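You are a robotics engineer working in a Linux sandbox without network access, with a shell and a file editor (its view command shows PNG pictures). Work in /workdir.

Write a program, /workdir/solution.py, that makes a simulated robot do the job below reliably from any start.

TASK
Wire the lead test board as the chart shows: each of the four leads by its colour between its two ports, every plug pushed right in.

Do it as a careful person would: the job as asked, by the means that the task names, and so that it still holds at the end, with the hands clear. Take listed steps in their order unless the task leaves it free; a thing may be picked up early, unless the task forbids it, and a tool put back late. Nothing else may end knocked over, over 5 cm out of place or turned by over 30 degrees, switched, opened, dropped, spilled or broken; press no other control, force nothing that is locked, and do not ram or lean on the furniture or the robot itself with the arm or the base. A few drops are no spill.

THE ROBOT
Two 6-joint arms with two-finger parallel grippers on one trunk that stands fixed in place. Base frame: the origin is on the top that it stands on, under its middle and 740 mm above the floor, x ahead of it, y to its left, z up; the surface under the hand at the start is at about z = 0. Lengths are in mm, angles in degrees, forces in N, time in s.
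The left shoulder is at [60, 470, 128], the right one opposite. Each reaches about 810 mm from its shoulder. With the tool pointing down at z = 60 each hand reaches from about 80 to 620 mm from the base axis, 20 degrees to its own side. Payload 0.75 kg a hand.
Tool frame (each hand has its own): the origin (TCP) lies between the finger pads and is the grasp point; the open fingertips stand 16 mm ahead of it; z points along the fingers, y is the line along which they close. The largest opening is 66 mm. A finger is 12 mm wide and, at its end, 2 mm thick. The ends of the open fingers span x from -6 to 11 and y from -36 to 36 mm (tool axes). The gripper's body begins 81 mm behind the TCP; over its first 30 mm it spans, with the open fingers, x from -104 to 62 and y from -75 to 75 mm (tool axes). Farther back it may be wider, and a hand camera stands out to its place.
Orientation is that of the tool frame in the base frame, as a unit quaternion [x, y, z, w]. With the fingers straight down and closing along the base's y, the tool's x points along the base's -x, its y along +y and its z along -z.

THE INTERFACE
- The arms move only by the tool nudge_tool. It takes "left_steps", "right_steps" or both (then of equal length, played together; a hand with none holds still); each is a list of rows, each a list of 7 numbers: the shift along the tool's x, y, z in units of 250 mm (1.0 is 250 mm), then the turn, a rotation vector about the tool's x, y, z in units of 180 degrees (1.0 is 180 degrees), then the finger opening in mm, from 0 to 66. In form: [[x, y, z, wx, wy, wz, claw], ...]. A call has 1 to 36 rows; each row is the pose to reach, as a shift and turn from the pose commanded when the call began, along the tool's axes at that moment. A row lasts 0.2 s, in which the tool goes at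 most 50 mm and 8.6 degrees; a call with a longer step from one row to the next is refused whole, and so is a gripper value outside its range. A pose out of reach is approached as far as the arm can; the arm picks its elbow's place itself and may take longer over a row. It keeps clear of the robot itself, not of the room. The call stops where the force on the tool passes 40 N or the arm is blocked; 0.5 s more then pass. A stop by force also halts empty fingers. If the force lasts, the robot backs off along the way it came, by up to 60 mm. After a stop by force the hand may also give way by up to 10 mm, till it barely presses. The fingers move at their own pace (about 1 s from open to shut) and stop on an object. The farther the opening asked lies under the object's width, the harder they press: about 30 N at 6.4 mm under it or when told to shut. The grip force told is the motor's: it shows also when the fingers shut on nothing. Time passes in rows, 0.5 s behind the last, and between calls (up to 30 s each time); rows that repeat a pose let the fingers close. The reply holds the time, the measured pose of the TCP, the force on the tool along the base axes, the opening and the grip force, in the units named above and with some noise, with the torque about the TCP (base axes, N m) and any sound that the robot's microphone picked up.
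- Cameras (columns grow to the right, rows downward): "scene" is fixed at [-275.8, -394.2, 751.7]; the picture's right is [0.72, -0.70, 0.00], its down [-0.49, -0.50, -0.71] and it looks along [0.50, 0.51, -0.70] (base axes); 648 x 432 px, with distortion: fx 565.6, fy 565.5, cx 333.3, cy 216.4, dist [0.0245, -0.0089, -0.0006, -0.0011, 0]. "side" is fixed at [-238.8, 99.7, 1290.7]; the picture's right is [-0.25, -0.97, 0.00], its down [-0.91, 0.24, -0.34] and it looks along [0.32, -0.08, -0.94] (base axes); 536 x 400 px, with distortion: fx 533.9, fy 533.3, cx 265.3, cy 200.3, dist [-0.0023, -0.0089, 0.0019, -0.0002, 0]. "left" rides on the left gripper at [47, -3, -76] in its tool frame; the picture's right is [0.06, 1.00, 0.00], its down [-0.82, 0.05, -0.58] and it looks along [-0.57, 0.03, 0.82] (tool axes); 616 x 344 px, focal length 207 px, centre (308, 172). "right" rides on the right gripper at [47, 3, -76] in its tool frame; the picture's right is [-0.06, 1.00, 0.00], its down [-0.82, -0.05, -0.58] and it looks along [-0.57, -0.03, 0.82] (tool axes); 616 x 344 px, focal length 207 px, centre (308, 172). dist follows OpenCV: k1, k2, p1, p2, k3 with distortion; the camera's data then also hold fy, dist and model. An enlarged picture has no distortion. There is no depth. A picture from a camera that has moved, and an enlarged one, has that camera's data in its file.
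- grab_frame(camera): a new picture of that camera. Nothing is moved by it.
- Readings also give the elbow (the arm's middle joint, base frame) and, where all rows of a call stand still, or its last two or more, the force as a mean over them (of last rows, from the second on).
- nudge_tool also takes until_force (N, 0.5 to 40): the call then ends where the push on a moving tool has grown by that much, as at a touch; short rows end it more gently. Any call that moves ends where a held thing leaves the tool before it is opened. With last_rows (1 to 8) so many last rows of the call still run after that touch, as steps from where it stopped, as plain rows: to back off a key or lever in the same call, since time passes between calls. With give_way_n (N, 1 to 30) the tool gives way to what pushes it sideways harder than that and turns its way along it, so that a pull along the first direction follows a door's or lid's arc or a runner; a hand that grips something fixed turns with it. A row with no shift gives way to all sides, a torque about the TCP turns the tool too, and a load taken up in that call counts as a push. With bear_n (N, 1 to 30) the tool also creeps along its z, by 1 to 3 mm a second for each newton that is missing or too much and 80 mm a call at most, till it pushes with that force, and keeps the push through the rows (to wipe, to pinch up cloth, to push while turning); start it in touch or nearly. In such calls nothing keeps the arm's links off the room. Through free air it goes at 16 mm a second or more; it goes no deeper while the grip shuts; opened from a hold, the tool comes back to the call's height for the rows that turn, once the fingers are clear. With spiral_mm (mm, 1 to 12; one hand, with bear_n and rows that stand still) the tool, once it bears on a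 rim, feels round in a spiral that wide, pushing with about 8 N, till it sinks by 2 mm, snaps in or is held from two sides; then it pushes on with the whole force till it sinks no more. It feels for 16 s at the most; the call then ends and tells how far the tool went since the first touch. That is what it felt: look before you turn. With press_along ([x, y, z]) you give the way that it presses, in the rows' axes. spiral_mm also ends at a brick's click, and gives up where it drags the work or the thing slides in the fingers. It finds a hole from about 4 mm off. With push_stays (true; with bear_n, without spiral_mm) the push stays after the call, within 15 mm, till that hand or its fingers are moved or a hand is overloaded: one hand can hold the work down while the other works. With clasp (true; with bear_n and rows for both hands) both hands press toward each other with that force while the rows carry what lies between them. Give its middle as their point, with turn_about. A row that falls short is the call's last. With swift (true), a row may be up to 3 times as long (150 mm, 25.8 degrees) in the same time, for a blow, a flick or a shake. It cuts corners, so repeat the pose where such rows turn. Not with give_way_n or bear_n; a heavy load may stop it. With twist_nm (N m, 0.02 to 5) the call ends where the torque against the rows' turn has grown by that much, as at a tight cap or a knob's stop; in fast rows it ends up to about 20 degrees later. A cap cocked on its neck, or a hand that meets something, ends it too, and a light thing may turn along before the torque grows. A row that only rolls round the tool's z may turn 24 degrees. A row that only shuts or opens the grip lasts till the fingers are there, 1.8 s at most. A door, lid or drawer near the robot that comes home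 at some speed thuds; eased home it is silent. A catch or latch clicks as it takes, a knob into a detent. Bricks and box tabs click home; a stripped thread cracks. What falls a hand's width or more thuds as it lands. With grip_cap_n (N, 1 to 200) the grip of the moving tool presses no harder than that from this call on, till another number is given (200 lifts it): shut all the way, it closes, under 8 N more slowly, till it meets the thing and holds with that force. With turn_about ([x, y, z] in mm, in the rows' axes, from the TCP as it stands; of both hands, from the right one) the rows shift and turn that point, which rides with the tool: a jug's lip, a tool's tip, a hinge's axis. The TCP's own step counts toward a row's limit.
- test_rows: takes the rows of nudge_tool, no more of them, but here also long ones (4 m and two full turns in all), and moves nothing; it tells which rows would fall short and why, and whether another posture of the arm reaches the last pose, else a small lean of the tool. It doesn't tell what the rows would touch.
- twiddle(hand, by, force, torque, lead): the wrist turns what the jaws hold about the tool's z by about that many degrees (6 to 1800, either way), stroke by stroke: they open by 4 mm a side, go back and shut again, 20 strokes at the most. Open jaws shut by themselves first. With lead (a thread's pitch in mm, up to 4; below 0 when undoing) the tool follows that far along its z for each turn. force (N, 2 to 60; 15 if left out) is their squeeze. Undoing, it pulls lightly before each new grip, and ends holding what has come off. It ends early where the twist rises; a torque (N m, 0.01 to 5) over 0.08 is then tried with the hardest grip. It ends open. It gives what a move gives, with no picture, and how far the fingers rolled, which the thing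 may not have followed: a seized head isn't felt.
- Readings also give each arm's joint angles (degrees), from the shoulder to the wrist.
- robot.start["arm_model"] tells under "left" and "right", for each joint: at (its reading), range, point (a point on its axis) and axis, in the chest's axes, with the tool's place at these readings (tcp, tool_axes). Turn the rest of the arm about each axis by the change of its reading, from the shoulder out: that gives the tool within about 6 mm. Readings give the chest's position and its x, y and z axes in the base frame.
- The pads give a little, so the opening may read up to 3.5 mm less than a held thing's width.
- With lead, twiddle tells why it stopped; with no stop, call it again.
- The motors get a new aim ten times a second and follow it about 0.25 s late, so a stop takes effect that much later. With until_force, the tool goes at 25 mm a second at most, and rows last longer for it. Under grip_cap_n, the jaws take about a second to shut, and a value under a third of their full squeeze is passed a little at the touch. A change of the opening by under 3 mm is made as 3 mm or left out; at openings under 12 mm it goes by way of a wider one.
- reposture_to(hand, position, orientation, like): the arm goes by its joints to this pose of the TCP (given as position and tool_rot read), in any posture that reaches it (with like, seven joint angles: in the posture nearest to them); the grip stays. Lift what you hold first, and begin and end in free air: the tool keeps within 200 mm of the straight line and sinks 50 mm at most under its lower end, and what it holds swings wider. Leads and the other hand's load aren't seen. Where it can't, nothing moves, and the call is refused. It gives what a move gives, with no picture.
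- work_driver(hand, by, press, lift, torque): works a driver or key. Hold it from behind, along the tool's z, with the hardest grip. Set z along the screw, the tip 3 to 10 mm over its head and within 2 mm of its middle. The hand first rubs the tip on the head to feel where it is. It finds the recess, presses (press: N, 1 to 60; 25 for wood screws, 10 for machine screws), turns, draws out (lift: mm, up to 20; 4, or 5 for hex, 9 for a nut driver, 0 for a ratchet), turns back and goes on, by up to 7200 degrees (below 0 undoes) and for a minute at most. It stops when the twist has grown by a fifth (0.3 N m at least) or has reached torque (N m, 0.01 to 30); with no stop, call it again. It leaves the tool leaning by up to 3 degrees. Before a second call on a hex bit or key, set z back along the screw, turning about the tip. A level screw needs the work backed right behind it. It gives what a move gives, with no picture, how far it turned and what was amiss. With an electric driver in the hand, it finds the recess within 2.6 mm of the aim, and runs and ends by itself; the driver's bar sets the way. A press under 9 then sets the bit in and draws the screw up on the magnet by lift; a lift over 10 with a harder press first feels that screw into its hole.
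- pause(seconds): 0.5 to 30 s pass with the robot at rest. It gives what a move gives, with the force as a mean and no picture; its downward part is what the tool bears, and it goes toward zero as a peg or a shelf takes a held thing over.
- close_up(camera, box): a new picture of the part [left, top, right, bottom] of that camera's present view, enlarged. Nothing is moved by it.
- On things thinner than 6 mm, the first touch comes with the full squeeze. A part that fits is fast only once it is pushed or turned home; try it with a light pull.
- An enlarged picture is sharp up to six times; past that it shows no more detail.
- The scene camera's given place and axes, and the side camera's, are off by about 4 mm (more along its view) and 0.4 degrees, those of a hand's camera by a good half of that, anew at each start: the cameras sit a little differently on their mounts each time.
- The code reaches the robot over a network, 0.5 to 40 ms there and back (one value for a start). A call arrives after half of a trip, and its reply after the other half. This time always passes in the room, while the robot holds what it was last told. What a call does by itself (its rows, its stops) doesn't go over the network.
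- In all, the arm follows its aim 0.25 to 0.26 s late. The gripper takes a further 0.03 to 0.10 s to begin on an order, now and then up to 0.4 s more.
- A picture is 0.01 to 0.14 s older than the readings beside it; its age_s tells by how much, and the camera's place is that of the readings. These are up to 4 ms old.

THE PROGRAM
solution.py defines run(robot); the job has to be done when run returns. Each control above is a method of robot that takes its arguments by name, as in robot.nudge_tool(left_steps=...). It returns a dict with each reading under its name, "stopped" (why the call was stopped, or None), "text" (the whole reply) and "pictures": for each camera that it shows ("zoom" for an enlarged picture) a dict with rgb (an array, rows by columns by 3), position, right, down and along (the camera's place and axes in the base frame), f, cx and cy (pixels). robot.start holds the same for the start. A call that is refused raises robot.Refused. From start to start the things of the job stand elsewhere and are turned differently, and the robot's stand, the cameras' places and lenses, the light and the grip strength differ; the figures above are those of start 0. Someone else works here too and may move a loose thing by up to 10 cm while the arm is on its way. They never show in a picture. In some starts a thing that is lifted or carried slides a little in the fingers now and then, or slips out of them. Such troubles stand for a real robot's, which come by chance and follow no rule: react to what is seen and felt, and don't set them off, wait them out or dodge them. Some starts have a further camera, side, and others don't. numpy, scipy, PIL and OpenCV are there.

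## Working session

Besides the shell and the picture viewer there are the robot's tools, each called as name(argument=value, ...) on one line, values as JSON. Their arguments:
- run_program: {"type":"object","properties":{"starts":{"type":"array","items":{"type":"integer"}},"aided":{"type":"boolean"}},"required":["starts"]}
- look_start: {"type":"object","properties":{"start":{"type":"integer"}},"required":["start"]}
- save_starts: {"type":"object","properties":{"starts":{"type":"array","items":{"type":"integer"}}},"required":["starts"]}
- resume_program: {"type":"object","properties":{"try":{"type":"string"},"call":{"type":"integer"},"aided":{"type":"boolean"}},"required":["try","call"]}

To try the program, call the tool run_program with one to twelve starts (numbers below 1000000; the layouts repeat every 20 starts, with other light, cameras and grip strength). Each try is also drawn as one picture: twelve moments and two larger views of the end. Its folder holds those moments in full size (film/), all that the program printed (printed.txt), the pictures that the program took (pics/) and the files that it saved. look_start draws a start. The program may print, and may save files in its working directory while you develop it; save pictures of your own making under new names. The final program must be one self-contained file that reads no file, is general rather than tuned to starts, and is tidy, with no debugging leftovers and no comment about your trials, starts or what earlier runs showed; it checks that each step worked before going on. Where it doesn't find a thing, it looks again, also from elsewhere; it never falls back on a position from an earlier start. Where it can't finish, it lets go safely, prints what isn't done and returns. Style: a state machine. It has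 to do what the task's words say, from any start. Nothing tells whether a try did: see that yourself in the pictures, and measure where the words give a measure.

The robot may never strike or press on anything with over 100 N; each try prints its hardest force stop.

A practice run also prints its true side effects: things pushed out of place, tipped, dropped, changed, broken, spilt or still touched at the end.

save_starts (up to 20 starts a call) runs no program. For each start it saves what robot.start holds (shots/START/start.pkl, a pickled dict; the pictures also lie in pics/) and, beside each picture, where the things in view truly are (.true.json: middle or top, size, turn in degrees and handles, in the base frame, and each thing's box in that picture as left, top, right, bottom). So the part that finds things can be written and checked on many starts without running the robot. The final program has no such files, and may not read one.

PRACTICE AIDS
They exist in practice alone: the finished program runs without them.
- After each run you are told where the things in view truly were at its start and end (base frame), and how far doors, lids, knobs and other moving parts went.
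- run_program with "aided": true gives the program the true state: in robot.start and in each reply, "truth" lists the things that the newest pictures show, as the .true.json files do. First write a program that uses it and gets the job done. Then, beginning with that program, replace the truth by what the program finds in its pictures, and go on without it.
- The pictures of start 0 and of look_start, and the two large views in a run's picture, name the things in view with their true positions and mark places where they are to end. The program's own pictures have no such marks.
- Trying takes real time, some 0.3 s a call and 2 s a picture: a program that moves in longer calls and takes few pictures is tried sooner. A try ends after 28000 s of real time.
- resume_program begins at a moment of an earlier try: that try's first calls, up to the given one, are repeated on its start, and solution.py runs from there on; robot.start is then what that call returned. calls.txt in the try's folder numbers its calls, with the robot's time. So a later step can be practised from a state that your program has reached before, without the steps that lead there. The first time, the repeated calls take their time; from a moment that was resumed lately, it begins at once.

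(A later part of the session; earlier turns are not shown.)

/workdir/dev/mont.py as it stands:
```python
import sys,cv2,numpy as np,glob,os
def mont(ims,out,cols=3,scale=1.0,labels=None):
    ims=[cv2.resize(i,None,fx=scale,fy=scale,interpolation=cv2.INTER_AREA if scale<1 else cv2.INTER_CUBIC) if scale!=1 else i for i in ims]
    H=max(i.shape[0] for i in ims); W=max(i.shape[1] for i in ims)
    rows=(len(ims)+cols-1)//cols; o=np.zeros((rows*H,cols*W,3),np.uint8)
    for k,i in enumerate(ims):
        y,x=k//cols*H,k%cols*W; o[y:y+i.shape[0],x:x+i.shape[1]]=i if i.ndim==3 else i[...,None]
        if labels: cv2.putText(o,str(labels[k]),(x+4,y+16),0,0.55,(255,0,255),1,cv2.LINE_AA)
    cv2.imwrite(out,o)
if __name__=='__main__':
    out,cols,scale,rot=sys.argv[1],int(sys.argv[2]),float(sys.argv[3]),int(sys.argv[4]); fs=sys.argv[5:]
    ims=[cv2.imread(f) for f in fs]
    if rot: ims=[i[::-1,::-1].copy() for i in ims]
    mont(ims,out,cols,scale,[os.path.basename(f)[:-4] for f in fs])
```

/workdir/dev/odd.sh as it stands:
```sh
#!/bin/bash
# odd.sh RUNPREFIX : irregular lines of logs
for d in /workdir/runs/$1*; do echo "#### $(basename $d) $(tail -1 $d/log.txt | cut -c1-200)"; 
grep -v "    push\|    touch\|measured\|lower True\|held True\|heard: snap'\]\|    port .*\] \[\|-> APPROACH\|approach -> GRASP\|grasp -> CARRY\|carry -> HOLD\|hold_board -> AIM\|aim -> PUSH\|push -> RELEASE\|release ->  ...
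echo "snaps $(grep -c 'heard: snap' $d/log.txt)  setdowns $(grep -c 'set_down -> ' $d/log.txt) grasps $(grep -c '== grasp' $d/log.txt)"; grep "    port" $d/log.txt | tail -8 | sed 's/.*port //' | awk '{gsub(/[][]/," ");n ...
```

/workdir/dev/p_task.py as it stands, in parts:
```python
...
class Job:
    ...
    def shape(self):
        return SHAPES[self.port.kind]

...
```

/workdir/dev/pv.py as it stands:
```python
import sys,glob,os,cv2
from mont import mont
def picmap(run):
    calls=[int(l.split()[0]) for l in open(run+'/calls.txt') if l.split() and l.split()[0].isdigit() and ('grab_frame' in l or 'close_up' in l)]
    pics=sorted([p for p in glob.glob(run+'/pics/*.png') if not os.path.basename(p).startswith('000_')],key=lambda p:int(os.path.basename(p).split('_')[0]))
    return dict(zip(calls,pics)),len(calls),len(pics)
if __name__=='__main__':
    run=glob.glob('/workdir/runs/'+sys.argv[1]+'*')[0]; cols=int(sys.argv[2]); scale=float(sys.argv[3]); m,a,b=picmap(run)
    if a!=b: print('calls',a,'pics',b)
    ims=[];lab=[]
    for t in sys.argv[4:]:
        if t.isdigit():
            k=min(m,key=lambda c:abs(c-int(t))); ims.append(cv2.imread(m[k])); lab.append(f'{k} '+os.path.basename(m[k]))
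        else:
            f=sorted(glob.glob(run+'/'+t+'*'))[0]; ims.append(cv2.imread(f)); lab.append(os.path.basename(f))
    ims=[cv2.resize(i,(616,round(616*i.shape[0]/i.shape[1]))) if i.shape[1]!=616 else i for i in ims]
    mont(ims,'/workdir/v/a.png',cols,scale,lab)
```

run_program(starts=[40,41,43,44,46,54,56,57,58,59])

```text
start 40: the program ran to its end; ended at 607 s after 465 calls; force stops 1, the hardest at 40 N; side effects: none; picture: runs/020_start40/film.png
truly, at the start (base frame, mm): red lead middle [155.0, -214.0, 10.0]; red wide plug middle [124.0, -73.0, 13.0], turned 4.0 degrees; red narrow plug middle [168.0, -69.0, 13.0], turned 3.0 degrees; yellow lead middle [129.0, 213.0, 10.0]; yellow wide plug middle [116.0, 68.0, 13.0], turned -176.0 degrees; yellow barrel plug middle [160.0, 71.0, 14.0], turned -176.0 degrees; blue lead middle [225.0, 218.0, 10.0]; blue wide plug middle [212.0, 74.0, 13.0], turned -176.0 degrees; blue narrow plug middle [256.0, 76.0, 13.0], turned -177.0 degrees; green lead middle [251.0, -208.0, 10.0]; green jack plug middle [220.0, -63.0, 14.0], turned 4.0 degrees; green jack plug middle [264.0, -61.0, 14.0], turned 4.0 degrees; lead test board middle [250.0, 6.0, 69.0], turned -86.0 degrees; wiring chart middle [544.0, 55.0, 133.0], turned -91.0 degrees
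truly, at the end (base frame, mm): red lead middle [255.0, 161.0, 33.0]; red wide plug middle [298.0, 126.0, 41.0], turned -86.0 degrees; red narrow plug middle [289.0, 280.0, 40.0], turned -86.0 degrees; yellow lead middle [229.0, 120.0, 23.0]; yellow wide plug middle [292.0, 226.0, 40.0], turned -86.0 degrees; yellow barrel plug middle [309.0, -44.0, 40.0], turned -87.0 degrees; blue lead middle [261.0, -32.0, 20.0]; blue wide plug middle [301.0, 72.0, 40.0], turned -87.0 degrees; blue narrow plug middle [319.0, -209.0, 40.0], turned -87.0 degrees; green lead middle [246.0, -225.0, 23.0]; green jack plug middle [315.0, -98.0, 40.0], turned -86.0 degrees; green jack plug middle [325.0, -262.0, 40.0], turned -87.0 degrees; blue polishing cloth middle [309.0, 524.0, 18.0], its own corners [[249.0, 597.0, 9.0], [287.0, 515.0, 1.0], [296.0, 469.0, 4.0], [362.0, 604.0, 1.0]], 26% lying open; purple t-shirt middle [368.0, -568.0, 44.0], its own corners (two of the hem, then the upper outer ends) [[462.0, -560.0, 4.0], [358.0, -587.0, 2.0], [449.0, -439.0, 12.0], [437.0, -627.0, 1.0]], the middle of its top edge [258.0, -536.0, 4.0], 12% lying open; lead test board middle [251.0, 6.0, 69.0], turned -86.0 degrees
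All eight plugs are in as the chart shows.

start 41: the program ran to its end; ended at 5 s after 5 calls; force stops 0; side effects: none; picture: runs/020_start41/film.png
truly, at the start (base frame, mm): red lead middle [205.0, -214.0, 10.0]; red wide plug middle [181.0, -71.0, 13.0], turned 1.0 degrees; red narrow plug middle [225.0, -69.0, 13.0], turned 1.0 degrees; yellow lead middle [200.0, 215.0, 10.0]; yellow wide plug middle [180.0, 70.0, 13.0], turned -179.0 degrees; yellow barrel plug middle [224.0, 71.0, 14.0], turned -179.0 degrees; blue lead middle [296.0, 215.0, 10.0]; blue wide plug middle [276.0, 71.0, 13.0], turned -179.0 degrees; blue narrow plug middle [320.0, 71.0, 13.0], turned -179.0 degrees; green lead middle [301.0, -213.0, 10.0]; green jack plug middle [277.0, -66.0, 14.0], turned 1.0 degrees; green jack plug middle [321.0, -66.0, 14.0], turned 1.0 degrees; lead test board middle [310.0, 1.0, 69.0], turned -89.0 degrees; wiring chart middle [598.0, 42.0, 133.0], turned -90.0 degrees
truly, at the end (base frame, mm): red lead middle [205.0, -214.0, 10.0]; red wide plug middle [181.0, -71.0, 13.0], turned 1.0 degrees; red narrow plug middle [225.0, -69.0, 13.0], turned 1.0 degrees; yellow lead middle [200.0, 215.0, 10.0]; yellow wide plug middle [180.0, 70.0, 13.0], turned -179.0 degrees; yellow barrel plug middle [224.0, 71.0, 14.0], turned -179.0 degrees; blue lead middle [296.0, 215.0, 10.0]; blue wide plug middle [276.0, 71.0, 13.0], turned -179.0 degrees; blue narrow plug middle [320.0, 71.0, 13.0], turned -179.0 degrees; green lead middle [301.0, -213.0, 10.0]; green jack plug middle [277.0, -66.0, 14.0], turned 1.0 degrees; green jack plug middle [321.0, -66.0, 14.0], turned 1.0 degrees; purple t-shirt middle [419.0, -567.0, 44.0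], its own corners (two of the hem, then the upper outer ends) [[512.0, -559.0, 4.0], [408.0, -586.0, 2.0], [499.0, -439.0, 12.0], [487.0, -627.0, 1.0]], the middle of its top edge [308.0, -536.0, 4.0], 12% lying open; lead test board middle [310.0, 1.0, 69.0], turned -89.0 degrees; wiring chart middle [598.0, 42.0, 133.0], turned -90.0 degrees
CALIBRATE failed: 66.1 is not a number from 0 to 66
FINISH failed: 66.1 is not a number from 0 to 66

start 43: the program ran to its end; ended at 558 s after 415 calls; force stops 0; side effects: none; picture: runs/020_start43/film.png
truly, at the start (base frame, mm): red lead middle [255.0, -100.0, 10.0]; red wide plug middle [233.0, 44.0, 13.0], turned 0.0 degrees; red narrow plug middle [277.0, 44.0, 13.0], turned 0.0 degrees; yellow lead middle [254.0, 329.0, 10.0]; yellow wide plug middle [232.0, 185.0, 13.0], turned -180.0 degrees; yellow barrel plug middle [276.0, 184.0, 14.0], turned -180.0 degrees; blue lead middle [350.0, 328.0, 10.0]; blue wide plug middle [328.0, 185.0, 13.0], turned -180.0 degrees; blue narrow plug middle [372.0, 184.0, 13.0], turned -180.0 degrees; green lead middle [351.0, -99.0, 10.0]; green jack plug middle [328.0, 47.0, 14.0], turned 0.0 degrees; green jack plug middle [372.0, 47.0, 14.0], turned 0.0 degrees; purple t-shirt middle [468.0, -468.0, 44.0], its own corners (two of the hem, then the upper outer ends) [[562.0, -460.0, 4.0], [458.0, -487.0, 2.0], [549.0, -339.0, 12.0], [537.0, -527.0, 1.0]], the middle of its top edge [358.0, -436.0, 4.0], 12% lying open; lead test board middle [362.0, 114.0, 69.0], turned -90.0 degrees; wiring chart middle [642.0, 122.0, 133.0], turned -88.0 degrees
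truly, at the end (base frame, mm): red lead middle [352.0, 254.0, 35.0]; red wide plug middle [417.0, 232.0, 40.0], turned -90.0 degrees; red narrow plug middle [418.0, 387.0, 40.0], turned -90.0 degrees; yellow lead middle [344.0, 236.0, 34.0]; yellow wide plug middle [417.0, 332.0, 41.0], turned -90.0 degrees; yellow barrel plug middle [418.0, 62.0, 40.0], turned -90.0 degrees; blue lead middle [364.0, 84.0, 20.0]; blue wide plug middle [417.0, 178.0, 40.0], turned -90.0 degrees; blue narrow plug middle [419.0, -103.0, 40.0], turned -91.0 degrees; green lead middle [344.0, -131.0, 20.0]; green jack plug middle [422.0, -157.0, 40.0], turned -90.0 degrees; green jack plug middle [421.0, 8.0, 40.0], turned -90.0 degrees; blue polishing cloth middle [409.0, 624.0, 18.0], its own corners [[349.0, 697.0, 9.0], [387.0, 615.0, 1.0], [396.0, 569.0, 4.0], [462.0, 704.0, 1.0]], 26% lying open; purple t-shirt middle [468.0, -468.0, 44.0], its own corners (two of the hem, then the upper outer ends) [[562.0, -460.0, 4.0], [458.0, -487.0, 2.0], [549.0, -339.0, 12.0], [537.0, -527.0, 1.0]], the middle of its top edge [358.0, -436.0, 4.0], 12% lying open; lead test board middle [363.0, 115.0, 69.0], turned -90.0 degrees
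All eight plugs are in as the chart shows.

start 44: the program ran to its end; ended at 609 s after 460 calls; force stops 0; side effects: none; picture: runs/020_start44/film.png
truly, at the start (base frame, mm): red lead middle [252.0, -243.0, 10.0]; red wide plug middle [233.0, -100.0, 13.0], turned -1.0 degrees; red narrow plug middle [277.0, -100.0, 13.0], turned -1.0 degrees; yellow lead middle [262.0, 185.0, 10.0]; yellow wide plug middle [237.0, 41.0, 13.0], turned 179.0 degrees; yellow barrel plug middle [280.0, 40.0, 14.0], turned 179.0 degrees; blue lead middle [358.0, 182.0, 10.0]; blue wide plug middle [332.0, 39.0, 13.0], turned 179.0 degrees; blue narrow plug middle [376.0, 38.0, 13.0], turned 179.0 degrees; green lead middle [348.0, -245.0, 10.0]; green jack plug middle [329.0, -98.0, 14.0], turned -1.0 degrees; green jack plug middle [373.0, -99.0, 14.0], turned -1.0 degrees; lead test board middle [365.0, -32.0, 69.0], turned -91.0 degrees; wiring chart middle [645.0, -35.0, 133.0], turned -90.0 degrees; blue polishing cloth middle [409.0, 474.0, 18.0], its own corners [[349.0, 547.0, 9.0], [387.0, 465.0, 1.0], [396.0, 419.0, 4.0], [462.0, 554.0, 1.0]], 26% lying open
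truly, at the end (base frame, mm): red lead middle [345.0, 106.0, 20.0]; red wide plug middle [423.0, 83.0, 40.0], turned -91.0 degrees; red narrow plug middle [427.0, 238.0, 40.0], turned -90.0 degrees; yellow lead middle [360.0, 86.0, 25.0]; yellow wide plug middle [425.0, 184.0, 40.0], turned -90.0 degrees; yellow barrel plug middle [419.0, -86.0, 40.0], turned -92.0 degrees; blue lead middle [375.0, -71.0, 20.0]; blue wide plug middle [421.0, 30.0, 40.0], turned -92.0 degrees; blue narrow plug middle [416.0, -251.0, 40.0], turned -91.0 degrees; green lead middle [341.0, -259.0, 22.0]; green jack plug middle [421.0, -141.0, 40.0], turned -91.0 degrees; green jack plug middle [417.0, -305.0, 40.0], turned -92.0 degrees; blue polishing cloth middle [409.0, 474.0, 18.0], its own corners [[349.0, 547.0, 9.0], [387.0, 465.0, 1.0], [396.0, 419.0, 4.0], [462.0, 554.0, 1.0]], 26% lying open; purple t-shirt middle [468.0, -618.0, 44.0], its own corners (two of the hem, then the upper outer ends) [[562.0, -610.0, 4.0], [458.0, -637.0, 2.0], [549.0, -489.0, 12.0], [537.0, -677.0, 1.0]], the middle of its top edge [358.0, -586.0, 4.0], 12% lying open; lead test board middle [366.0, -32.0, 69.0], turned -91.0 degrees
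All eight plugs are in as the chart shows.

start 46: the program ran to its end; ended at 608 s after 448 calls; force stops 0; side effects: none; picture: runs/020_start46/film.png
truly, at the start (base frame, mm): red lead middle [231.0, -266.0, 10.0]; red wide plug middle [212.0, -122.0, 13.0], turned -1.0 degrees; red narrow plug middle [256.0, -122.0, 13.0], turned -1.0 degrees; yellow lead middle [241.0, 163.0, 10.0]; yellow wide plug middle [215.0, 19.0, 13.0], turned 179.0 degrees; yellow barrel plug middle [259.0, 18.0, 14.0], turned 179.0 degrees; blue lead middle [337.0, 160.0, 10.0]; blue wide plug middle [311.0, 17.0, 13.0], turned 179.0 degrees; blue narrow plug middle [355.0, 15.0, 13.0], turned 179.0 degrees; green lead middle [327.0, -268.0, 10.0]; green jack plug middle [308.0, -121.0, 14.0], turned -1.0 degrees; green jack plug middle [352.0, -122.0, 14.0], turned -1.0 degrees; lead test board middle [344.0, -54.0, 69.0], turned -91.0 degrees; wiring chart middle [637.0, -33.0, 133.0], turned -87.0 degrees; blue polishing cloth middle [409.0, 474.0, 18.0], its own corners [[349.0, 547.0, 9.0], [387.0, 465.0, 1.0], [396.0, 419.0, 4.0], [462.0, 554.0, 1.0]], 26% lying open
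truly, at the end (base frame, mm): red lead middle [326.0, 86.0, 21.0]; red wide plug middle [402.0, 61.0, 41.0], turned -91.0 degrees; red narrow plug middle [406.0, 216.0, 40.0], turned -91.0 degrees; yellow lead middle [336.0, 63.0, 23.0]; yellow wide plug middle [404.0, 162.0, 40.0], turned -91.0 degrees; yellow barrel plug middle [398.0, -109.0, 40.0], turned -92.0 degrees; blue lead middle [350.0, -93.0, 21.0]; blue wide plug middle [401.0, 7.0, 40.0], turned -92.0 degrees; blue narrow plug middle [395.0, -274.0, 40.0], turned -92.0 degrees; green lead middle [308.0, -278.0, 20.0]; green jack plug middle [400.0, -163.0, 40.0], turned -91.0 degrees; green jack plug middle [396.0, -328.0, 40.0], turned -92.0 degrees; blue polishing cloth middle [409.0, 474.0, 18.0], its own corners [[349.0, 547.0, 9.0], [387.0, 465.0, 1.0], [396.0, 419.0, 4.0], [462.0, 554.0, 1.0]], 26% lying open; purple t-shirt middle [468.0, -618.0, 44.0], its own corners (two of the hem, then the upper outer ends) [[562.0, -610.0, 4.0], [458.0, -637.0, 2.0], [549.0, -489.0, 12.0], [537.0, -677.0, 1.0]], the middle of its top edge [358.0, -586.0, 4.0], 12% lying open; lead test board middle [345.0, -55.0, 69.0], turned -91.0 degrees
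All eight plugs are in as the chart shows.

start 54: the program ran to its end; ended at 573 s after 423 calls; force stops 0; side effects: none; picture: runs/020_start54/film.png
truly, at the start (base frame, mm): red lead middle [219.0, -221.0, 10.0]; red wide plug middle [197.0, -78.0, 13.0], turned 0.0 degrees; red narrow plug middle [241.0, -77.0, 13.0], turned 0.0 degrees; yellow lead middle [218.0, 208.0, 10.0]; yellow wide plug middle [196.0, 63.0, 13.0], turned -180.0 degrees; yellow barrel plug middle [240.0, 63.0, 14.0], turned -180.0 degrees; blue lead middle [314.0, 207.0, 10.0]; blue wide plug middle [292.0, 64.0, 13.0], turned -180.0 degrees; blue narrow plug middle [336.0, 63.0, 13.0], turned -180.0 degrees; green lead middle [315.0, -221.0, 10.0]; green jack plug middle [293.0, -74.0, 14.0], turned 0.0 degrees; green jack plug middle [337.0, -74.0, 14.0], turned 0.0 degrees; lead test board middle [327.0, -7.0, 69.0], turned -90.0 degrees; wiring chart middle [629.0, -5.0, 133.0], turned -85.0 degrees
truly, at the end (base frame, mm): red lead middle [297.0, 137.0, 21.0]; red wide plug middle [382.0, 110.0, 40.0], turned -90.0 degrees; red narrow plug middle [382.0, 266.0, 40.0], turned -90.0 degrees; yellow lead middle [317.0, 112.0, 23.0]; yellow wide plug middle [381.0, 211.0, 40.0], turned -90.0 degrees; yellow barrel plug middle [382.0, -60.0, 40.0], turned -91.0 degrees; blue lead middle [332.0, -44.0, 20.0]; blue wide plug middle [382.0, 57.0, 40.0], turned -90.0 degrees; blue narrow plug middle [383.0, -225.0, 40.0], turned -91.0 degrees; green lead middle [307.0, -235.0, 22.0]; green jack plug middle [385.0, -114.0, 40.0], turned -89.0 degrees; green jack plug middle [386.0, -279.0, 40.0], turned -90.0 degrees; blue polishing cloth middle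 [409.0, 524.0, 18.0], its own corners [[349.0, 597.0, 9.0], [387.0, 515.0, 1.0], [396.0, 469.0, 4.0], [462.0, 604.0, 1.0]], 26% lying open; purple t-shirt middle [468.0, -568.0, 44.0], its own corners (two of the hem, then the upper outer ends) [[562.0, -560.0, 4.0], [458.0, -587.0, 2.0], [549.0, -439.0, 12.0], [537.0, -627.0, 1.0]], the middle of its top edge [358.0, -536.0, 4.0], 12% lying open; lead test board middle [327.0, -7.0, 69.0], turned -90.0 degrees
All eight plugs are in as the chart shows.

start 56: the program ran to its end; ended at 607 s after 452 calls; force stops 0; side effects: none; picture: runs/020_start56/film.png
truly, at the start (base frame, mm): red lead middle [208.0, -227.0, 10.0]; red wide plug middle [181.0, -85.0, 13.0], turned 2.0 degrees; red narrow plug middle [225.0, -83.0, 13.0], turned 2.0 degrees; yellow lead middle [191.0, 201.0, 10.0]; yellow wide plug middle [175.0, 56.0, 13.0], turned -178.0 degrees; yellow barrel plug middle [219.0, 57.0, 14.0], turned -178.0 degrees; blue lead middle [288.0, 204.0, 10.0]; blue wide plug middle [271.0, 60.0, 13.0], turned -178.0 degrees; blue narrow plug middle [315.0, 61.0, 13.0], turned -178.0 degrees; green lead middle [304.0, -224.0, 10.0]; green jack plug middle [276.0, -78.0, 14.0], turned 2.0 degrees; green jack plug middle [320.0, -76.0, 14.0], turned 2.0 degrees; lead test board middle [308.0, -9.0, 69.0], turned -88.0 degrees; wiring chart middle [594.0, 44.0, 133.0], turned -89.0 degrees
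truly, at the end (base frame, mm): red lead middle [276.0, 131.0, 21.0]; red wide plug middle [358.0, 110.0, 41.0], turned -88.0 degrees; red narrow plug middle [353.0, 264.0, 40.0], turned -88.0 degrees; yellow lead middle [295.0, 108.0, 22.0]; yellow wide plug middle [354.0, 210.0, 40.0], turned -87.0 degrees; yellow barrel plug middle [365.0, -60.0, 40.0], turned -88.0 degrees; blue lead middle [316.0, -46.0, 20.0]; blue wide plug middle [360.0, 56.0, 40.0], turned -88.0 degrees; blue narrow plug middle [372.0, -225.0, 40.0], turned -88.0 degrees; green lead middle [298.0, -242.0, 23.0]; green jack plug middle [371.0, -114.0, 40.0], turned -87.0 degrees; green jack plug middle [377.0, -279.0, 40.0], turned -88.0 degrees; blue polishing cloth middle [359.0, 524.0, 18.0], its own corners [[299.0, 597.0, 9.0], [337.0, 515.0, 1.0], [346.0, 469.0, 4.0], [412.0, 604.0, 1.0]], 26% lying open; purple t-shirt middle [418.0, -568.0, 44.0], its own corners (two of the hem, then the upper outer ends) [[512.0, -560.0, 4.0], [408.0, -587.0, 2.0], [499.0, -439.0, 12.0], [487.0, -627.0, 1.0]], the middle of its top edge [308.0, -536.0, 4.0], 12% lying open; lead test board middle [309.0, -9.0, 69.0], turned -88.0 degrees; wiring chart middle [594.0, 44.0, 133.0], turned -89.0 degrees
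All eight plugs are in as the chart shows.

start 57: the program ran to its end; ended at 639 s after 480 calls; force stops 0; side effects: none; picture: runs/020_start57/film.png
truly, at the start (base frame, mm): red lead middle [254.0, -158.0, 10.0]; red wide plug middle [230.0, -15.0, 13.0], turned 1.0 degrees; red narrow plug middle [274.0, -14.0, 13.0], turned 1.0 degrees; yellow lead middle [248.0, 270.0, 10.0]; yellow wide plug middle [228.0, 126.0, 13.0], turned -179.0 degrees; yellow barrel plug middle [272.0, 126.0, 14.0], turned -179.0 degrees; blue lead middle [345.0, 270.0, 10.0]; blue wide plug middle [324.0, 127.0, 13.0], turned -179.0 degrees; blue narrow plug middle [368.0, 127.0, 13.0], turned -179.0 degrees; green lead middle [350.0, -157.0, 10.0]; green jack plug middle [326.0, -11.0, 14.0], turned 1.0 degrees; green jack plug middle [370.0, -10.0, 14.0], turned 1.0 degrees; lead test board middle [359.0, 57.0, 69.0], turned -89.0 degrees; wiring chart middle [644.0, 77.0, 133.0], turned -92.0 degrees
truly, at the end (base frame, mm): red lead middle [352.0, 191.0, 23.0]; red wide plug middle [413.0, 175.0, 40.0], turned -89.0 degrees; red narrow plug middle [412.0, 329.0, 40.0], turned -89.0 degrees; yellow lead middle [349.0, 175.0, 26.0]; yellow wide plug middle [412.0, 276.0, 40.0], turned -89.0 degrees; yellow barrel plug middle [416.0, 5.0, 40.0], turned -90.0 degrees; blue lead middle [370.0, 20.0, 21.0]; blue wide plug middle [414.0, 121.0, 40.0], turned -89.0 degrees; blue narrow plug middle [418.0, -160.0, 40.0], turned -90.0 degrees; green lead middle [332.0, -167.0, 20.0]; green jack plug middle [420.0, -50.0, 40.0], turned -89.0 degrees; green jack plug middle [422.0, -214.0, 40.0], turned -90.0 degrees; blue polishing cloth middle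 [409.0, 574.0, 18.0], its own corners [[349.0, 647.0, 9.0], [387.0, 565.0, 1.0], [396.0, 519.0, 4.0], [462.0, 654.0, 1.0]], 26% lying open; purple t-shirt middle [468.0, -518.0, 44.0], its own corners (two of the hem, then the upper outer ends) [[562.0, -510.0, 4.0], [458.0, -537.0, 2.0], [549.0, -389.0, 12.0], [537.0, -577.0, 1.0]], the middle of its top edge [358.0, -486.0, 4.0], 12% lying open; lead test board middle [360.0, 57.0, 69.0], turned -89.0 degrees
All eight plugs are in as the chart shows.

start 58: the program ran to its end; ended at 678 s after 515 calls; force stops 0; side effects: none; picture: runs/020_start58/film.png
truly, at the start (base frame, mm): red lead middle [259.0, -211.0, 10.0]; red wide plug middle [234.0, -69.0, 13.0], turned 1.0 degrees; red narrow plug middle [278.0, -67.0, 13.0], turned 1.0 degrees; yellow lead middle [250.0, 217.0, 10.0]; yellow wide plug middle [231.0, 72.0, 13.0], turned -179.0 degrees; yellow barrel plug middle [275.0, 73.0, 14.0], turned -179.0 degrees; blue lead middle [346.0, 218.0, 10.0]; blue wide plug middle [327.0, 74.0, 13.0], turned -179.0 degrees; blue narrow plug middle [371.0, 74.0, 13.0], turned -179.0 degrees; green lead middle [355.0, -210.0, 10.0]; green jack plug middle [330.0, -63.0, 14.0], turned 1.0 degrees; green jack plug middle [374.0, -62.0, 14.0], turned 1.0 degrees; lead test board middle [362.0, 4.0, 69.0], turned -89.0 degrees; wiring chart middle [646.0, 1.0, 133.0], turned -88.0 degrees; blue polishing cloth middle [409.0, 524.0, 18.0], its own corners [[349.0, 597.0, 9.0], [387.0, 515.0, 1.0], [396.0, 469.0, 4.0], [462.0, 604.0, 1.0]], 26% lying open
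truly, at the end (base frame, mm): red lead middle [315.0, 199.0, 24.0]; red wide plug middle [415.0, 123.0, 40.0], turned -89.0 degrees; red narrow plug middle [413.0, 277.0, 40.0], turned -89.0 degrees; yellow lead middle [341.0, 128.0, 23.0]; yellow wide plug middle [413.0, 224.0, 40.0], turned -89.0 degrees; yellow barrel plug middle [419.0, -47.0, 40.0], turned -89.0 degrees; blue lead middle [374.0, -33.0, 19.0]; blue wide plug middle [416.0, 69.0, 40.0], turned -89.0 degrees; blue narrow plug middle [422.0, -212.0, 40.0], turned -90.0 degrees; green lead middle [352.0, -227.0, 23.0]; green jack plug middle [423.0, -102.0, 40.0], turned -88.0 degrees; green jack plug middle [426.0, -266.0, 40.0], turned -89.0 degrees; blue polishing cloth middle [409.0, 524.0, 18.0], its own corners [[349.0, 597.0, 9.0], [387.0, 515.0, 1.0], [396.0, 469.0, 4.0], [462.0, 604.0, 1.0]], 26% lying open; purple t-shirt middle [468.0, -568.0, 44.0], its own corners (two of the hem, then the upper outer ends) [[562.0, -560.0, 4.0], [458.0, -587.0, 2.0], [549.0, -439.0, 12.0], [537.0, -627.0, 1.0]], the middle of its top edge [358.0, -536.0, 4.0], 12% lying open; lead test board middle [363.0, 4.0, 69.0], turned -89.0 degrees
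All eight plugs are in as the chart shows.

start 59: the program ran to its end; ended at 5 s after 5 calls; force stops 0; side effects: none; picture: runs/020_start59/film.png
truly, at the start (base frame, mm): red lead middle [188.0, -215.0, 10.0]; red wide plug middle [165.0, -72.0, 13.0], turned 0.0 degrees; red narrow plug middle [209.0, -71.0, 13.0], turned 0.0 degrees; yellow lead middle [184.0, 213.0, 10.0]; yellow wide plug middle [164.0, 69.0, 13.0], turned -180.0 degrees; yellow barrel plug middle [208.0, 69.0, 14.0], turned -180.0 degrees; blue lead middle [281.0, 213.0, 10.0]; blue wide plug middle [260.0, 69.0, 13.0], turned -180.0 degrees; blue narrow plug middle [304.0, 69.0, 13.0], turned -180.0 degrees; green lead middle [284.0, -215.0, 10.0]; green jack plug middle [261.0, -68.0, 14.0], turned 0.0 degrees; green jack plug middle [305.0, -68.0, 14.0], turned 0.0 degrees; lead test board middle [294.0, -1.0, 69.0], turned -90.0 degrees; wiring chart middle [593.0, 3.0, 133.0], turned -89.0 degrees; blue polishing cloth middle [358.0, 524.0, 18.0], its own corners [[299.0, 597.0, 9.0], [337.0, 515.0, 1.0], [346.0, 469.0, 4.0], [412.0, 604.0, 1.0]], 26% lying open
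truly, at the end (base frame, mm): red lead middle [188.0, -215.0, 10.0]; red wide plug middle [165.0, -72.0, 13.0], turned 0.0 degrees; red narrow plug middle [209.0, -71.0, 13.0], turned 0.0 degrees; yellow lead middle [184.0, 213.0, 10.0]; yellow wide plug middle [164.0, 69.0, 13.0], turned -180.0 degrees; yellow barrel plug middle [208.0, 69.0, 14.0], turned -180.0 degrees; blue lead middle [281.0, 213.0, 10.0]; blue wide plug middle [260.0, 69.0, 13.0], turned -180.0 degrees; blue narrow plug middle [304.0, 69.0, 13.0], turned -180.0 degrees; green lead middle [284.0, -215.0, 10.0]; green jack plug middle [261.0, -68.0, 14.0], turned 0.0 degrees; green jack plug middle [305.0, -68.0, 14.0], turned 0.0 degrees; lead test board middle [294.0, -1.0, 69.0], turned -90.0 degrees; purple t-shirt middle [419.0, -567.0, 44.0], its own corners (two of the hem, then the upper outer ends) [[512.0, -559.0, 4.0], [408.0, -586.0, 2.0], [499.0, -439.0, 12.0], [487.0, -627.0, 1.0]], the middle of its top edge [308.0, -536.0, 4.0], 12% lying open; wiring chart middle [593.0, 3.0, 133.0], turned -89.0 degrees; blue polishing cloth middle [358.0, 524.0, 18.0], its own corners [[299.0, 597.0, 9.0], [337.0, 515.0, 1.0], [346.0, 469.0, 4.0], [412.0, 604.0, 1.0]], 26% lying open
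CALIBRATE failed: 66.1 is not a number from 0 to 66
FINISH failed: 66.1 is not a number from 0 to 66
```

```bash
cd /workdir/dev; ./odd.sh 020 150 | grep -v "\] top [A-Z]\|board .* None\|survey -> CHOOSE\|hand chart True\|approach -> CHOOSE\|lower False"; grep -c "hand chart True" ../runs/020*/log.txt | tr '\n' ' '; python - <<'E'
import cv2,glob
from mont import mont
ims=[];lab=[]
for s in (40,46,56):
    for f in sorted(glob.glob(f'../runs/020_start{s}/d*_top*.jpg')):
        if 'OUT' in f or 'DOCKPOW' in f: ims.append(cv2.imread(f)); lab.append(f'{s} '+f.split('_top')[1])
for f in sorted(glob.glob(f'../runs/020_start43/d*_chart*.jpg'))[:4]: ims.append(cv2.imread(f)); lab.append('43 chart')
mont(ims,'/workdir/v/a.png',4,0.6,lab)
E
```

```text
#### 020_start40 [465] cpu 27.28 {}
[14]     board right False
[15]     board right False
[402]   robot: stopped in row 10 (left hand): the force on the tool passed its limit at 40 N (the readings are from after the stop); the commanded pos
[402]     move short right [ -6.02 -19.61 -12.16]
snaps 8  setdowns 3 grasps 11
-0.2/-0/1 -0.2/2/1 0.5/1/-0 0.4/4/1 -0.0/1/0 -0.0/1/-0 0.7/0/-1 0.5/0/-0 
#### 020_start41 [3] cpu 2.60 {}
snaps 0  setdowns 0 grasps 0

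#### 020_start43 [415] cpu 22.62 {}
[175] == choose -> SURVEY PHONE DOCK AUDIO t=246.2
[231] == choose -> SURVEY POWER PACK OUT A t=312.1
[415] top view out of reach PHONE DOCK
[415] top view out of reach SPEAKER
snaps 8  setdowns 1 grasps 9
-0.0/4/-0 0.1/-0/-0 -0.5/2/-0 -0.6/2/-0 0.2/0/0 0.1/1/-0 0.1/0/-1 0.3/1/-0 
#### 020_start44 [460] cpu 24.51 {}
[453] top view out of reach POWER PACK
[454] top view out of reach PHONE DOCK
snaps 8  setdowns 4 grasps 12
-0.2/2/1 -0.3/-0/1 -0.1/2/-0 -0.1/3/0 0.0/1/-0 0.3/0/0 0.9/0/-0 1.1/-0/-1 
#### 020_start46 [448] cpu 25.70 {}
[310] == choose -> SURVEY POWER PACK OUT A t=427.3
[436] top view out of reach POWER PACK
snaps 8  setdowns 3 grasps 11
-0.1/1/0 -0.1/-0/-0 0.2/2/-0 0.1/4/0 0.5/1/0 0.4/1/-0 0.9/1/-0 0.7/0/-1 
#### 020_start54 [423] cpu 23.21 {}
[416] top view out of reach POWER PACK
[417] top view out of reach PHONE DOCK
snaps 8  setdowns 3 grasps 11
-0.1/0/-0 -0.1/1/0 -0.0/2/-0 -0.1/1/0 0.5/1/0 0.3/1/-0 0.9/1/-1 0.6/0/-1 
#### 020_start56 [452] cpu 23.97 {}
snaps 8  setdowns 3 grasps 11
-0.1/2/0 0.0/-0/-0 0.1/4/0 -0.1/2/-0 0.4/1/0 0.4/1/0 0.0/1/-0 0.5/1/-0 
#### 020_start57 [480] cpu 24.44 {}
[128] == check_seat -> HOLD_BOARD  t=175.6
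[132] == hold_board -> PUSH_HOME [ 92.94  67.77 103.44] F [ 3.1 -1.4 26.3] t=182.8
[145] == push_home -> RELEASE  t=198.1
[474] top view out of reach PHONE DOCK
snaps 8  setdowns 2 grasps 10
0.1/1/0 0.2/-0/-0 0.1/2/1 0.0/2/-0 0.2/1/0 0.2/1/-0 0.9/0/-0 0.6/0/-1 
#### 020_start58 [515] cpu 26.43 {'detour SPEAKER POWER': 2, 'stroke METER IN': 10}
[139]     move short left [  6.92 100.37  52.48]
[141] == choose -> SURVEY SPEAKER POWER t=196.3
[508] top view out of reach POWER PACK
[509] top view out of reach PHONE DOCK
snaps 8  setdowns 4 grasps 12
-0.1/0/-1 0.3/1/-0 0.1/1/-0 0.0/1/-0 -0.5/1/0 -0.4/1/-0 0.5/0/-1 0.8/1/-1 
#### 020_start59 [3] cpu 2.83 {}
snaps 0  setdowns 0 grasps 0

../runs/020_start40/log.txt:6 ../runs/020_start41/log.txt:0 ../runs/020_start43/log.txt:6 ../runs/020_start44/log.txt:6 ../runs/020_start46/log.txt:6 ../runs/020_start54/log.txt:6 ../runs/020_start56/log.txt:6 ../runs/020_start57/log.txt:6 ../runs/020_start58/log.txt:6 ../runs/020_start59/log.txt:0 
```

View /workdir/v/a.png

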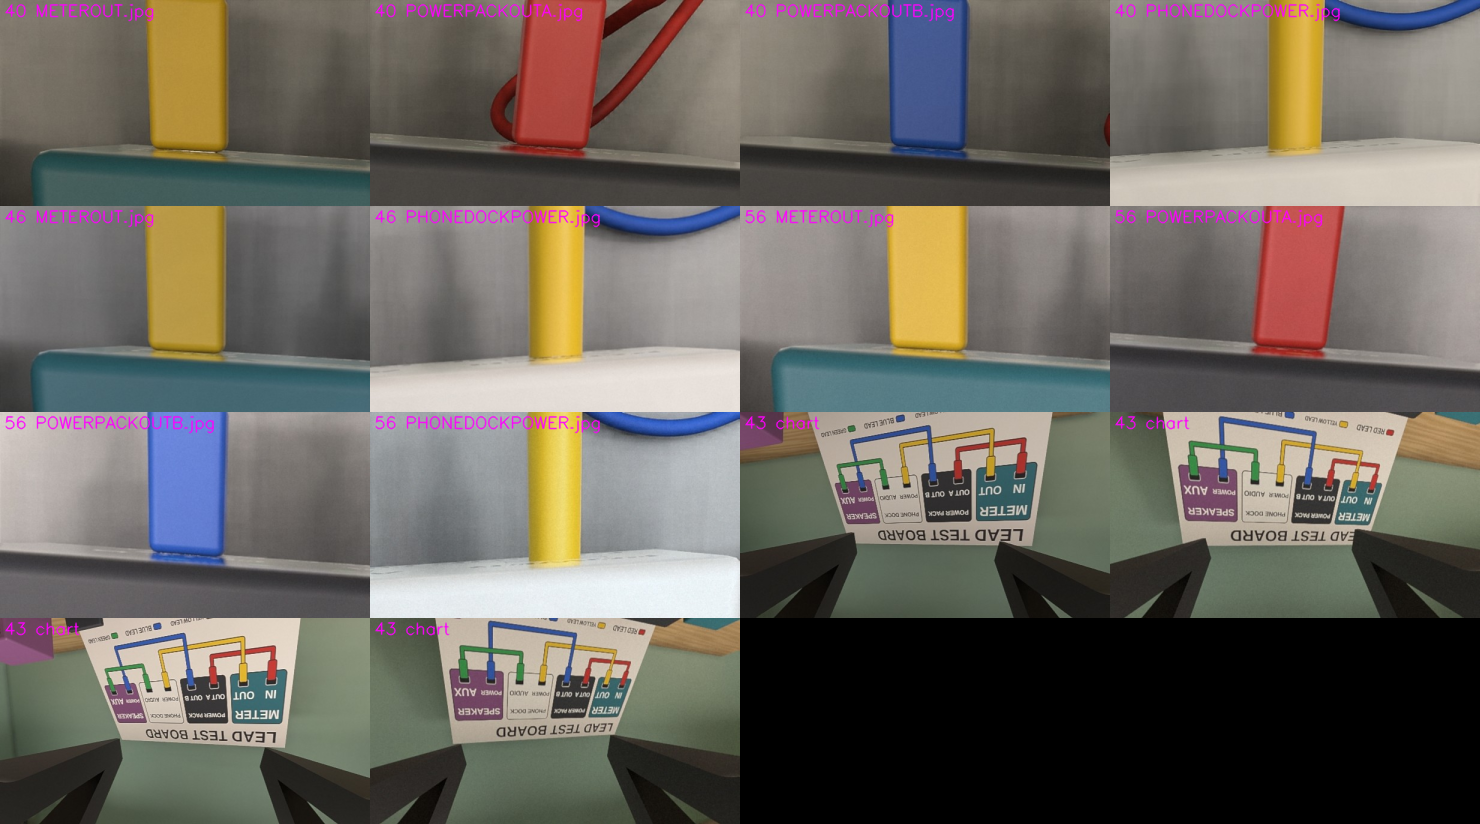

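```bash
cd /workdir/runs; awk -F'[][]' '$2>=390 && $2<=412' 020_start40/log.txt | cut -c1-200; sed -n 398,407p 020_start40/calls.txt | tr '\n' ';'; echo; awk -F'[][]' '$2>=118 && $2<=175' 020_start58/log.txt | cut -c1-260;  echo; awk -F'[][]' '$2>=105 && $2<=150' 020_start57/log.txt | cut -c1-160
```

```text
[392]     measured red wide (-84,18,13) -9 m0.90
[392] == approach -> GRASP POWER PACK OUT A red wide (-84,18,13) -9 m0.90 left direct=True [-85.  18.  27.] z[ 0.34 -0.05 -0.94] t=521.5
[396]     lower True [-1.38 -0.54  0.58]
[398] == grasp -> CARRY w 16.3 grip 34.9 t=530.1
[401] == carry -> HOLD_BOARD  t=534.6
[402]   robot: stopped in row 10 (left hand): the force on the tool passed its limit at 40 N (the readings are from after the stop); the commanded pose is  []
[402]     move short right [ -6.02 -19.61 -12.16]
[406] == hold_board -> AIM [ 92.44 -61.71  85.48] F [-6.2 -7.8 21.5] t=542.6
[408]     held True [ 3.32 -0.38  3.55] [  1.   -12.05  -1.09] 0.49 0.82 3.50
[411]     touch [1.37 0.69 1.99]
398 530.1 s nudge_tool;399 533.1 s nudge_tool;400 533.1 s grab_frame;401 534.6 s nudge_tool;402 537.1 s nudge_tool;403 537.1 s grab_frame;404 540.2 s nudge_tool;405 541.7 s nudge_tool;406 542.6 s nudge_tool;407 543.7 s nudge_tool;
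[118] == push -> RELEASE  t=164.9
[120] == release -> CHECK_SEAT  t=168.7
[125]     port PHONE DOCK AUDIO [ 0.03  0.04 -0.01] [-0.    1.35 -0.26] 0.91
[125] == check_seat -> CHOOSE  t=174.9
[125] == choose -> APPROACH SPEAKER POWER blue narrow (10,68,13) -90 m0.99 left direct=False [ 8. 72. 28.] z[ 0.12 -0.34 -0.93] t=174.9
[131]     measured blue narrow (10,69,13) -90 m0.89
[131] == approach -> GRASP SPEAKER POWER blue narrow (10,69,13) -90 m0.89 left direct=False [ 8. 73. 28.] z[ 0.12 -0.34 -0.93] t=182.2
[134]     lower False [-0.38 -0.86  2.79]
[136] == grasp -> SET_DOWN w 13.0 grip 26.9 t=190.1
[137]     held True [ 0.   -0.34 -4.82] [-5.78  0.93 -0.12] 0.79 0.78 1.36
[139]   robot: stopped in row 5 (left hand): the held thing left the tool; the commanded pose is now the measured one []
[139]     move short left [  6.92 100.37  52.48]
[141] == set_down -> CHOOSE yellow barrel (-87,70,14) -90 m0.98 t=196.3
[141] == choose -> SURVEY SPEAKER POWER t=196.3
[145] == survey -> CHOOSE ['blue wide (-34,70,13) -90 m1.03', 'red wide (-131,-71,13) 90 m1.00', 'red narrow (-86,-69,13) 90 m0.98', 'yellow wide (-131,72,13) -90 m0.87', 'yellow barrel (-87,70,14) -90 m0.98', 'blue narrow (11,63,13) -87 m0.91'] t=202.4
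[145] == choose -> APPROACH SPEAKER POWER blue narrow (11,63,13) -87 m0.91 left direct=False [ 9. 67. 28.] z[ 0.13 -0.34 -0.93] t=202.4
[151]     measured blue narrow (10,62,13) -87 m0.95
[151] == approach -> GRASP SPEAKER POWER blue narrow (10,62,13) -87 m0.95 left direct=False [ 8. 66. 28.] z[ 0.13 -0.33 -0.93] t=210.2
[155]     lower True [ 1.95 -0.89  2.21]
[157] == grasp -> SET_DOWN w 13.2 grip 26.4 t=219.0
[158]     held True [-0.14 -0.46 -3.7 ] [-5.85  0.12 -0.76] 0.77 0.78 1.30
[161]     board left None
[164] == set_down -> CHOOSE blue narrow (0,-75,13) -90 m0.70 t=228.3
[164] == choose -> APPROACH SPEAKER POWER blue narrow (0,-75,13) -90 m0.70 right direct=True [ -0. -71.  27.] z[ 0.   -0.34 -0.94] t=228.3
[170]     measured blue narrow (1,-73,13) -90 m0.88
[170] == approach -> GRASP SPEAKER POWER blue narrow (1,-73,13) -90 m0.88 right direct=True [  1. -69.  27.] z[ 0.   -0.34 -0.94] t=236.6
[173]     lower True [-0.75 -0.    0.18]
[175] == grasp -> CARRY w 12.8 grip 26.6 t=244.4

[106]     touch [ 0.99 -1.88  2.34]
[108]     touch [ 2.2  -0.01  0.44]
[109]     push 6 [2.3  0.18 0.34] [-11.2  -4.9  -2.6] 23.90
[110]     push 9 [2.3  0.47 0.33] [-14.   -4.   -3.7] 23.30
[111]     push 12 [5.69 0.31 1.09] [-10.4   0.9  -8.3] 23.20
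[111] == aim -> PUSH  t=158.8
[112]     push 15 [8.07 0.58 2.81] [-25.7 -15.   -3. ] 22.30
[113]     push 17.50 [10.02  1.24  2.73] [-31.9 -18.6  -1.4] 23.00
[114]     push 20 [15.63  1.04  2.22] [-26.2 -10.2  -1. ] 23.00
[115]     push 22 [19.31  0.91  2.57] [-27.7 -10.5  -3.1] 23.30
[117]     held True [-5.95 -0.31 -6.34] [-1.26 11.36 -0.29] 0.31 0.73 2.50
[118] == push -> RELEASE  t=163.5
[120] == release -> CHECK_SEAT  t=167.6
[125]     port PHONE DOCK AUDIO [-5.38 -0.03 -0.11] [0.   0.7  0.24] 0.91
[128]     port PHONE DOCK AUDIO [-4.58  0.16 -0.08] [-0.    0.45  0.78] 0.91
[128] == check_seat -> HOLD_BOARD  t=175.6
[132] == hold_board -> PUSH_HOME [ 92.94  67.77 103.44] F [ 3.1 -1.4 26.3] t=182.8
[137]     lower True [1.2  0.26 1.12]
[139]     push 5 [ 7.29  1.21 -0.68] [ 0.3 11.3 -2. ] 15.40
[140]     push 10 [ 7.81  1.24 -0.08] [-12.7  -2.8  -4.4] 17.00
[141]     push 15 [8.63 1.64 0.43] [-12.2   8.9  -2.1] 17.50
[142]     push 19 [8.94 2.25 0.66] [-19.7   3.5  -3.2] 17.50
[143]   robot:  ['heard: snap']
[143]     push 23 [13.13  0.93  2.  ] [-23.9  -0.6  -2.9] 18.00
[144]     push 14 [13.03  1.3   0.13] [-26.6 -15.1  -0.6] 17.90
[145] == push_home -> RELEASE  t=198.1
[147] == release -> CHECK_SEAT  t=201.9
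```

```bash
cd /workdir/dev; python pv.py 020_start40 3 0.8 d0014 7 16 398 403 406
```

```text
(no output)
```

View /workdir/v/a.png

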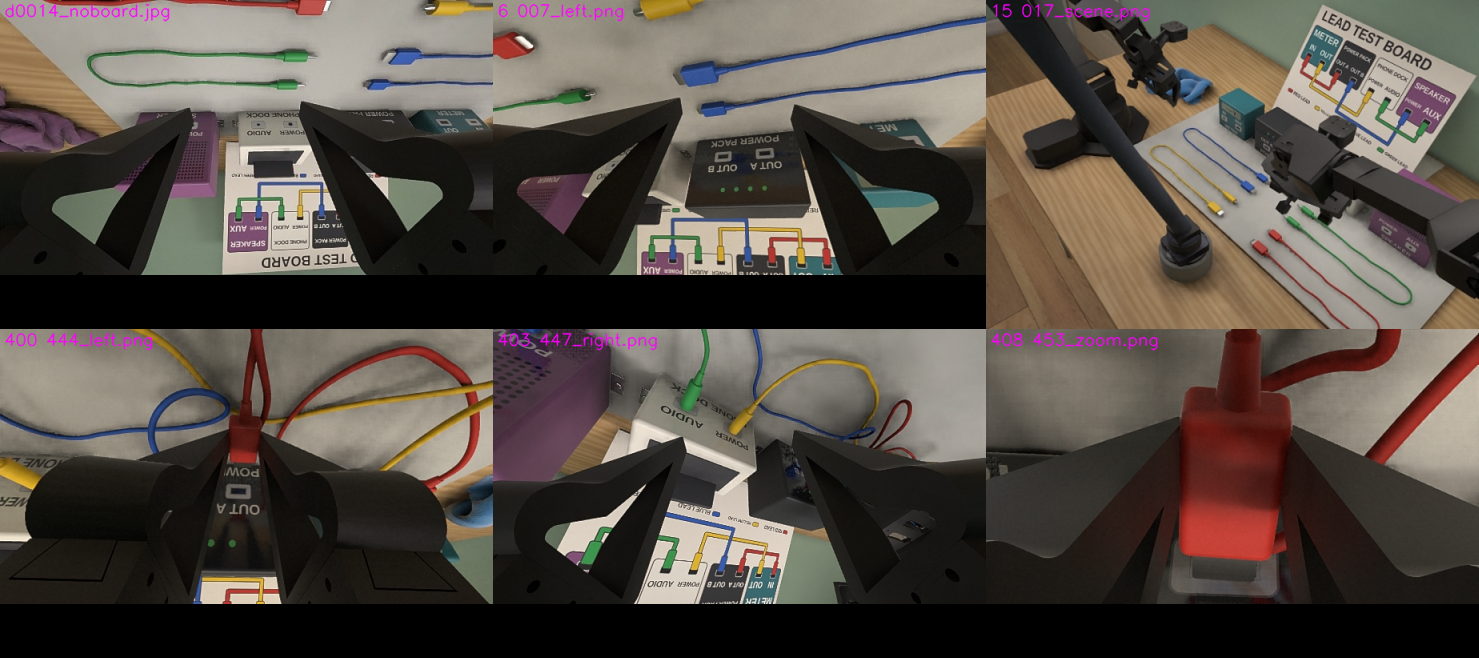

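```bash
cd /workdir; cat > solution.py <<'E'
def run(robot):
    print(robot.start['text'])
    for c in ('scene','side'):
        try: robot.grab_frame(camera=c)
        except Exception as e: print(e)
    print(robot.pause(seconds=1)['text'])
E
```

```text
(no output)
```

resume_program(try="020_start40", call=402)

```text
start 40: the program ran to its end; ended at 539 s after 3 calls; force stops 1, the hardest at 40 N; side effects: red lead a is still touched; picture: runs/021_start40/film.png
truly, at the start (base frame, mm): red lead middle [155.0, -214.0, 10.0]; red wide plug middle [124.0, -73.0, 13.0], turned 4.0 degrees; red narrow plug middle [168.0, -69.0, 13.0], turned 3.0 degrees; yellow lead middle [129.0, 213.0, 10.0]; yellow wide plug middle [116.0, 68.0, 13.0], turned -176.0 degrees; yellow barrel plug middle [160.0, 71.0, 14.0], turned -176.0 degrees; blue lead middle [225.0, 218.0, 10.0]; blue wide plug middle [212.0, 74.0, 13.0], turned -176.0 degrees; blue narrow plug middle [256.0, 76.0, 13.0], turned -177.0 degrees; green lead middle [251.0, -208.0, 10.0]; green jack plug middle [220.0, -63.0, 14.0], turned 4.0 degrees; green jack plug middle [264.0, -61.0, 14.0], turned 4.0 degrees; lead test board middle [250.0, 6.0, 69.0], turned -86.0 degrees; wiring chart middle [544.0, 55.0, 133.0], turned -91.0 degrees
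truly, at the end (base frame, mm): red lead middle [243.0, 161.0, 25.0]; red wide plug middle [277.0, 124.0, 41.0], turned -87.0 degrees; red narrow plug middle [289.0, 280.0, 40.0], turned -86.0 degrees; yellow lead middle [229.0, 120.0, 24.0]; yellow wide plug middle [291.0, 226.0, 40.0], turned -86.0 degrees; yellow barrel plug middle [308.0, -44.0, 40.0], turned -87.0 degrees; blue lead middle [260.0, -32.0, 20.0]; blue wide plug middle [301.0, 72.0, 40.0], turned -87.0 degrees; blue narrow plug middle [319.0, -209.0, 40.0], turned -87.0 degrees; green lead middle [246.0, -225.0, 23.0]; green jack plug middle [315.0, -98.0, 40.0], turned -86.0 degrees; green jack plug middle [325.0, -262.0, 40.0], turned -87.0 degrees; lead test board middle [251.0, 5.0, 69.0], turned -86.0 degrees; wiring chart middle [544.0, 55.0, 133.0], turned -91.0 degrees; blue polishing cloth middle [309.0, 524.0, 18.0], its own corners [[249.0, 597.0, 9.0], [287.0, 515.0, 1.0], [296.0, 469.0, 4.0], [362.0, 604.0, 1.0]], 26% lying open
time_s: 537.1
left_position: [269.5, 120.1, 53.9]
left_tool_rot: [-0.029, 0.984, 0.004, 0.174]
left_force: [-0.9, 2.9, -0.8]
left_ft_torque: [-0.05, -0.08, -0.05]
left_gripper_width: 15.9
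left_grip_force: 32.6
left_joint angles: [68.3, 13.8, 0.0, 109.3, -24.1, 52.8, 85.6]
left_elbow: [108.0, 349.9, 405.0]
right_position: [279.6, -82.9, 122.9]
right_tool_rot: [-0.309, 0.942, 0.05, 0.124]
right_force: [5.8, 9.9, 1.0]
right_ft_torque: [-0.05, 0.09, -0.02]
right_gripper_width: 66.0
right_grip_force: 0.1
right_joint angles: [63.1, 10.3, 0.0, 98.6, -7.1, 57.3, 29.9]
right_elbow: [111.1, -370.0, 413.0]
right joints allow a turn about the tool's z of: [140.0, -200.0]
chest position: [0.1, 0.1, 128.1]
chest axes: [[1.0, 0.0, 0.0], [0.0, 1.0, 0.0], [0.0, 0.0, 1.0]]
stops so far: 1, the hardest at 40 N
stopped in row 10 (left hand): the force on the tool passed its limit at 40 N (the readings are from after the stop); the commanded pose is now the measured one
time_s: 538.7
left_position: [269.6, 120.0, 54.0]
left_tool_rot: [-0.03, 0.984, 0.004, 0.174]
left_force: [-1.4, 2.7, -0.5]
left_mean force: [-0.9, 2.42, -0.65]
left_ft_torque: [-0.11, -0.06, -0.07]
left_gripper_width: 15.9
left_grip_force: 32.9
left_joint angles: [68.3, 13.8, 0.0, 109.3, -24.1, 52.8, 85.6]
left_elbow: [108.0, 349.9, 405.0]
right_position: [279.1, -84.0, 123.0]
right_tool_rot: [-0.309, 0.942, 0.049, 0.124]
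right_force: [5.3, 10.4, -0.6]
right_mean force: [5.86, 10.44, 0.39]
right_ft_torque: [-0.06, 0.11, 0.0]
right_gripper_width: 66.0
right_grip_force: 0.0
right_joint angles: [63.1, 10.1, 0.0, 98.8, -7.2, 57.3, 29.9]
right_elbow: [110.1, -371.0, 413.1]
chest position: [0.1, 0.1, 128.1]
chest axes: [[1.0, 0.0, 0.0], [0.0, 1.0, 0.0], [0.0, 0.0, 1.0]]
stops so far: 1, the hardest at 40 N
```

```bash
cd /workdir/dev; ls ../runs/021_start40/pics ../runs/021_start40/film; python - <<'E'
import cv2,glob
from mont import mont
fs=sorted(glob.glob('../runs/021_start40/pics/*s[ci]*.png'))[-2:]+sorted(glob.glob('../runs/021_start40/film/*.png'))[-1:]
ims=[cv2.imread(f) for f in fs]; ims=[cv2.resize(i,(648,round(648*i.shape[0]/i.shape[1]))) for i in ims]
mont(ims,'/workdir/v/a.png',3,0.8,fs)
E
```

```text
../runs/021_start40/film:
00_0s.png
01_27s.png
02_49s.png
03_81s.png
04_110s.png
05_141s.png
06_178s.png
07_225s.png
08_278s.png
09_368s.png
10_458s.png
11_539s.png

../runs/021_start40/pics:
448_scene.json
448_scene.png
449_side.json
449_side.png
```

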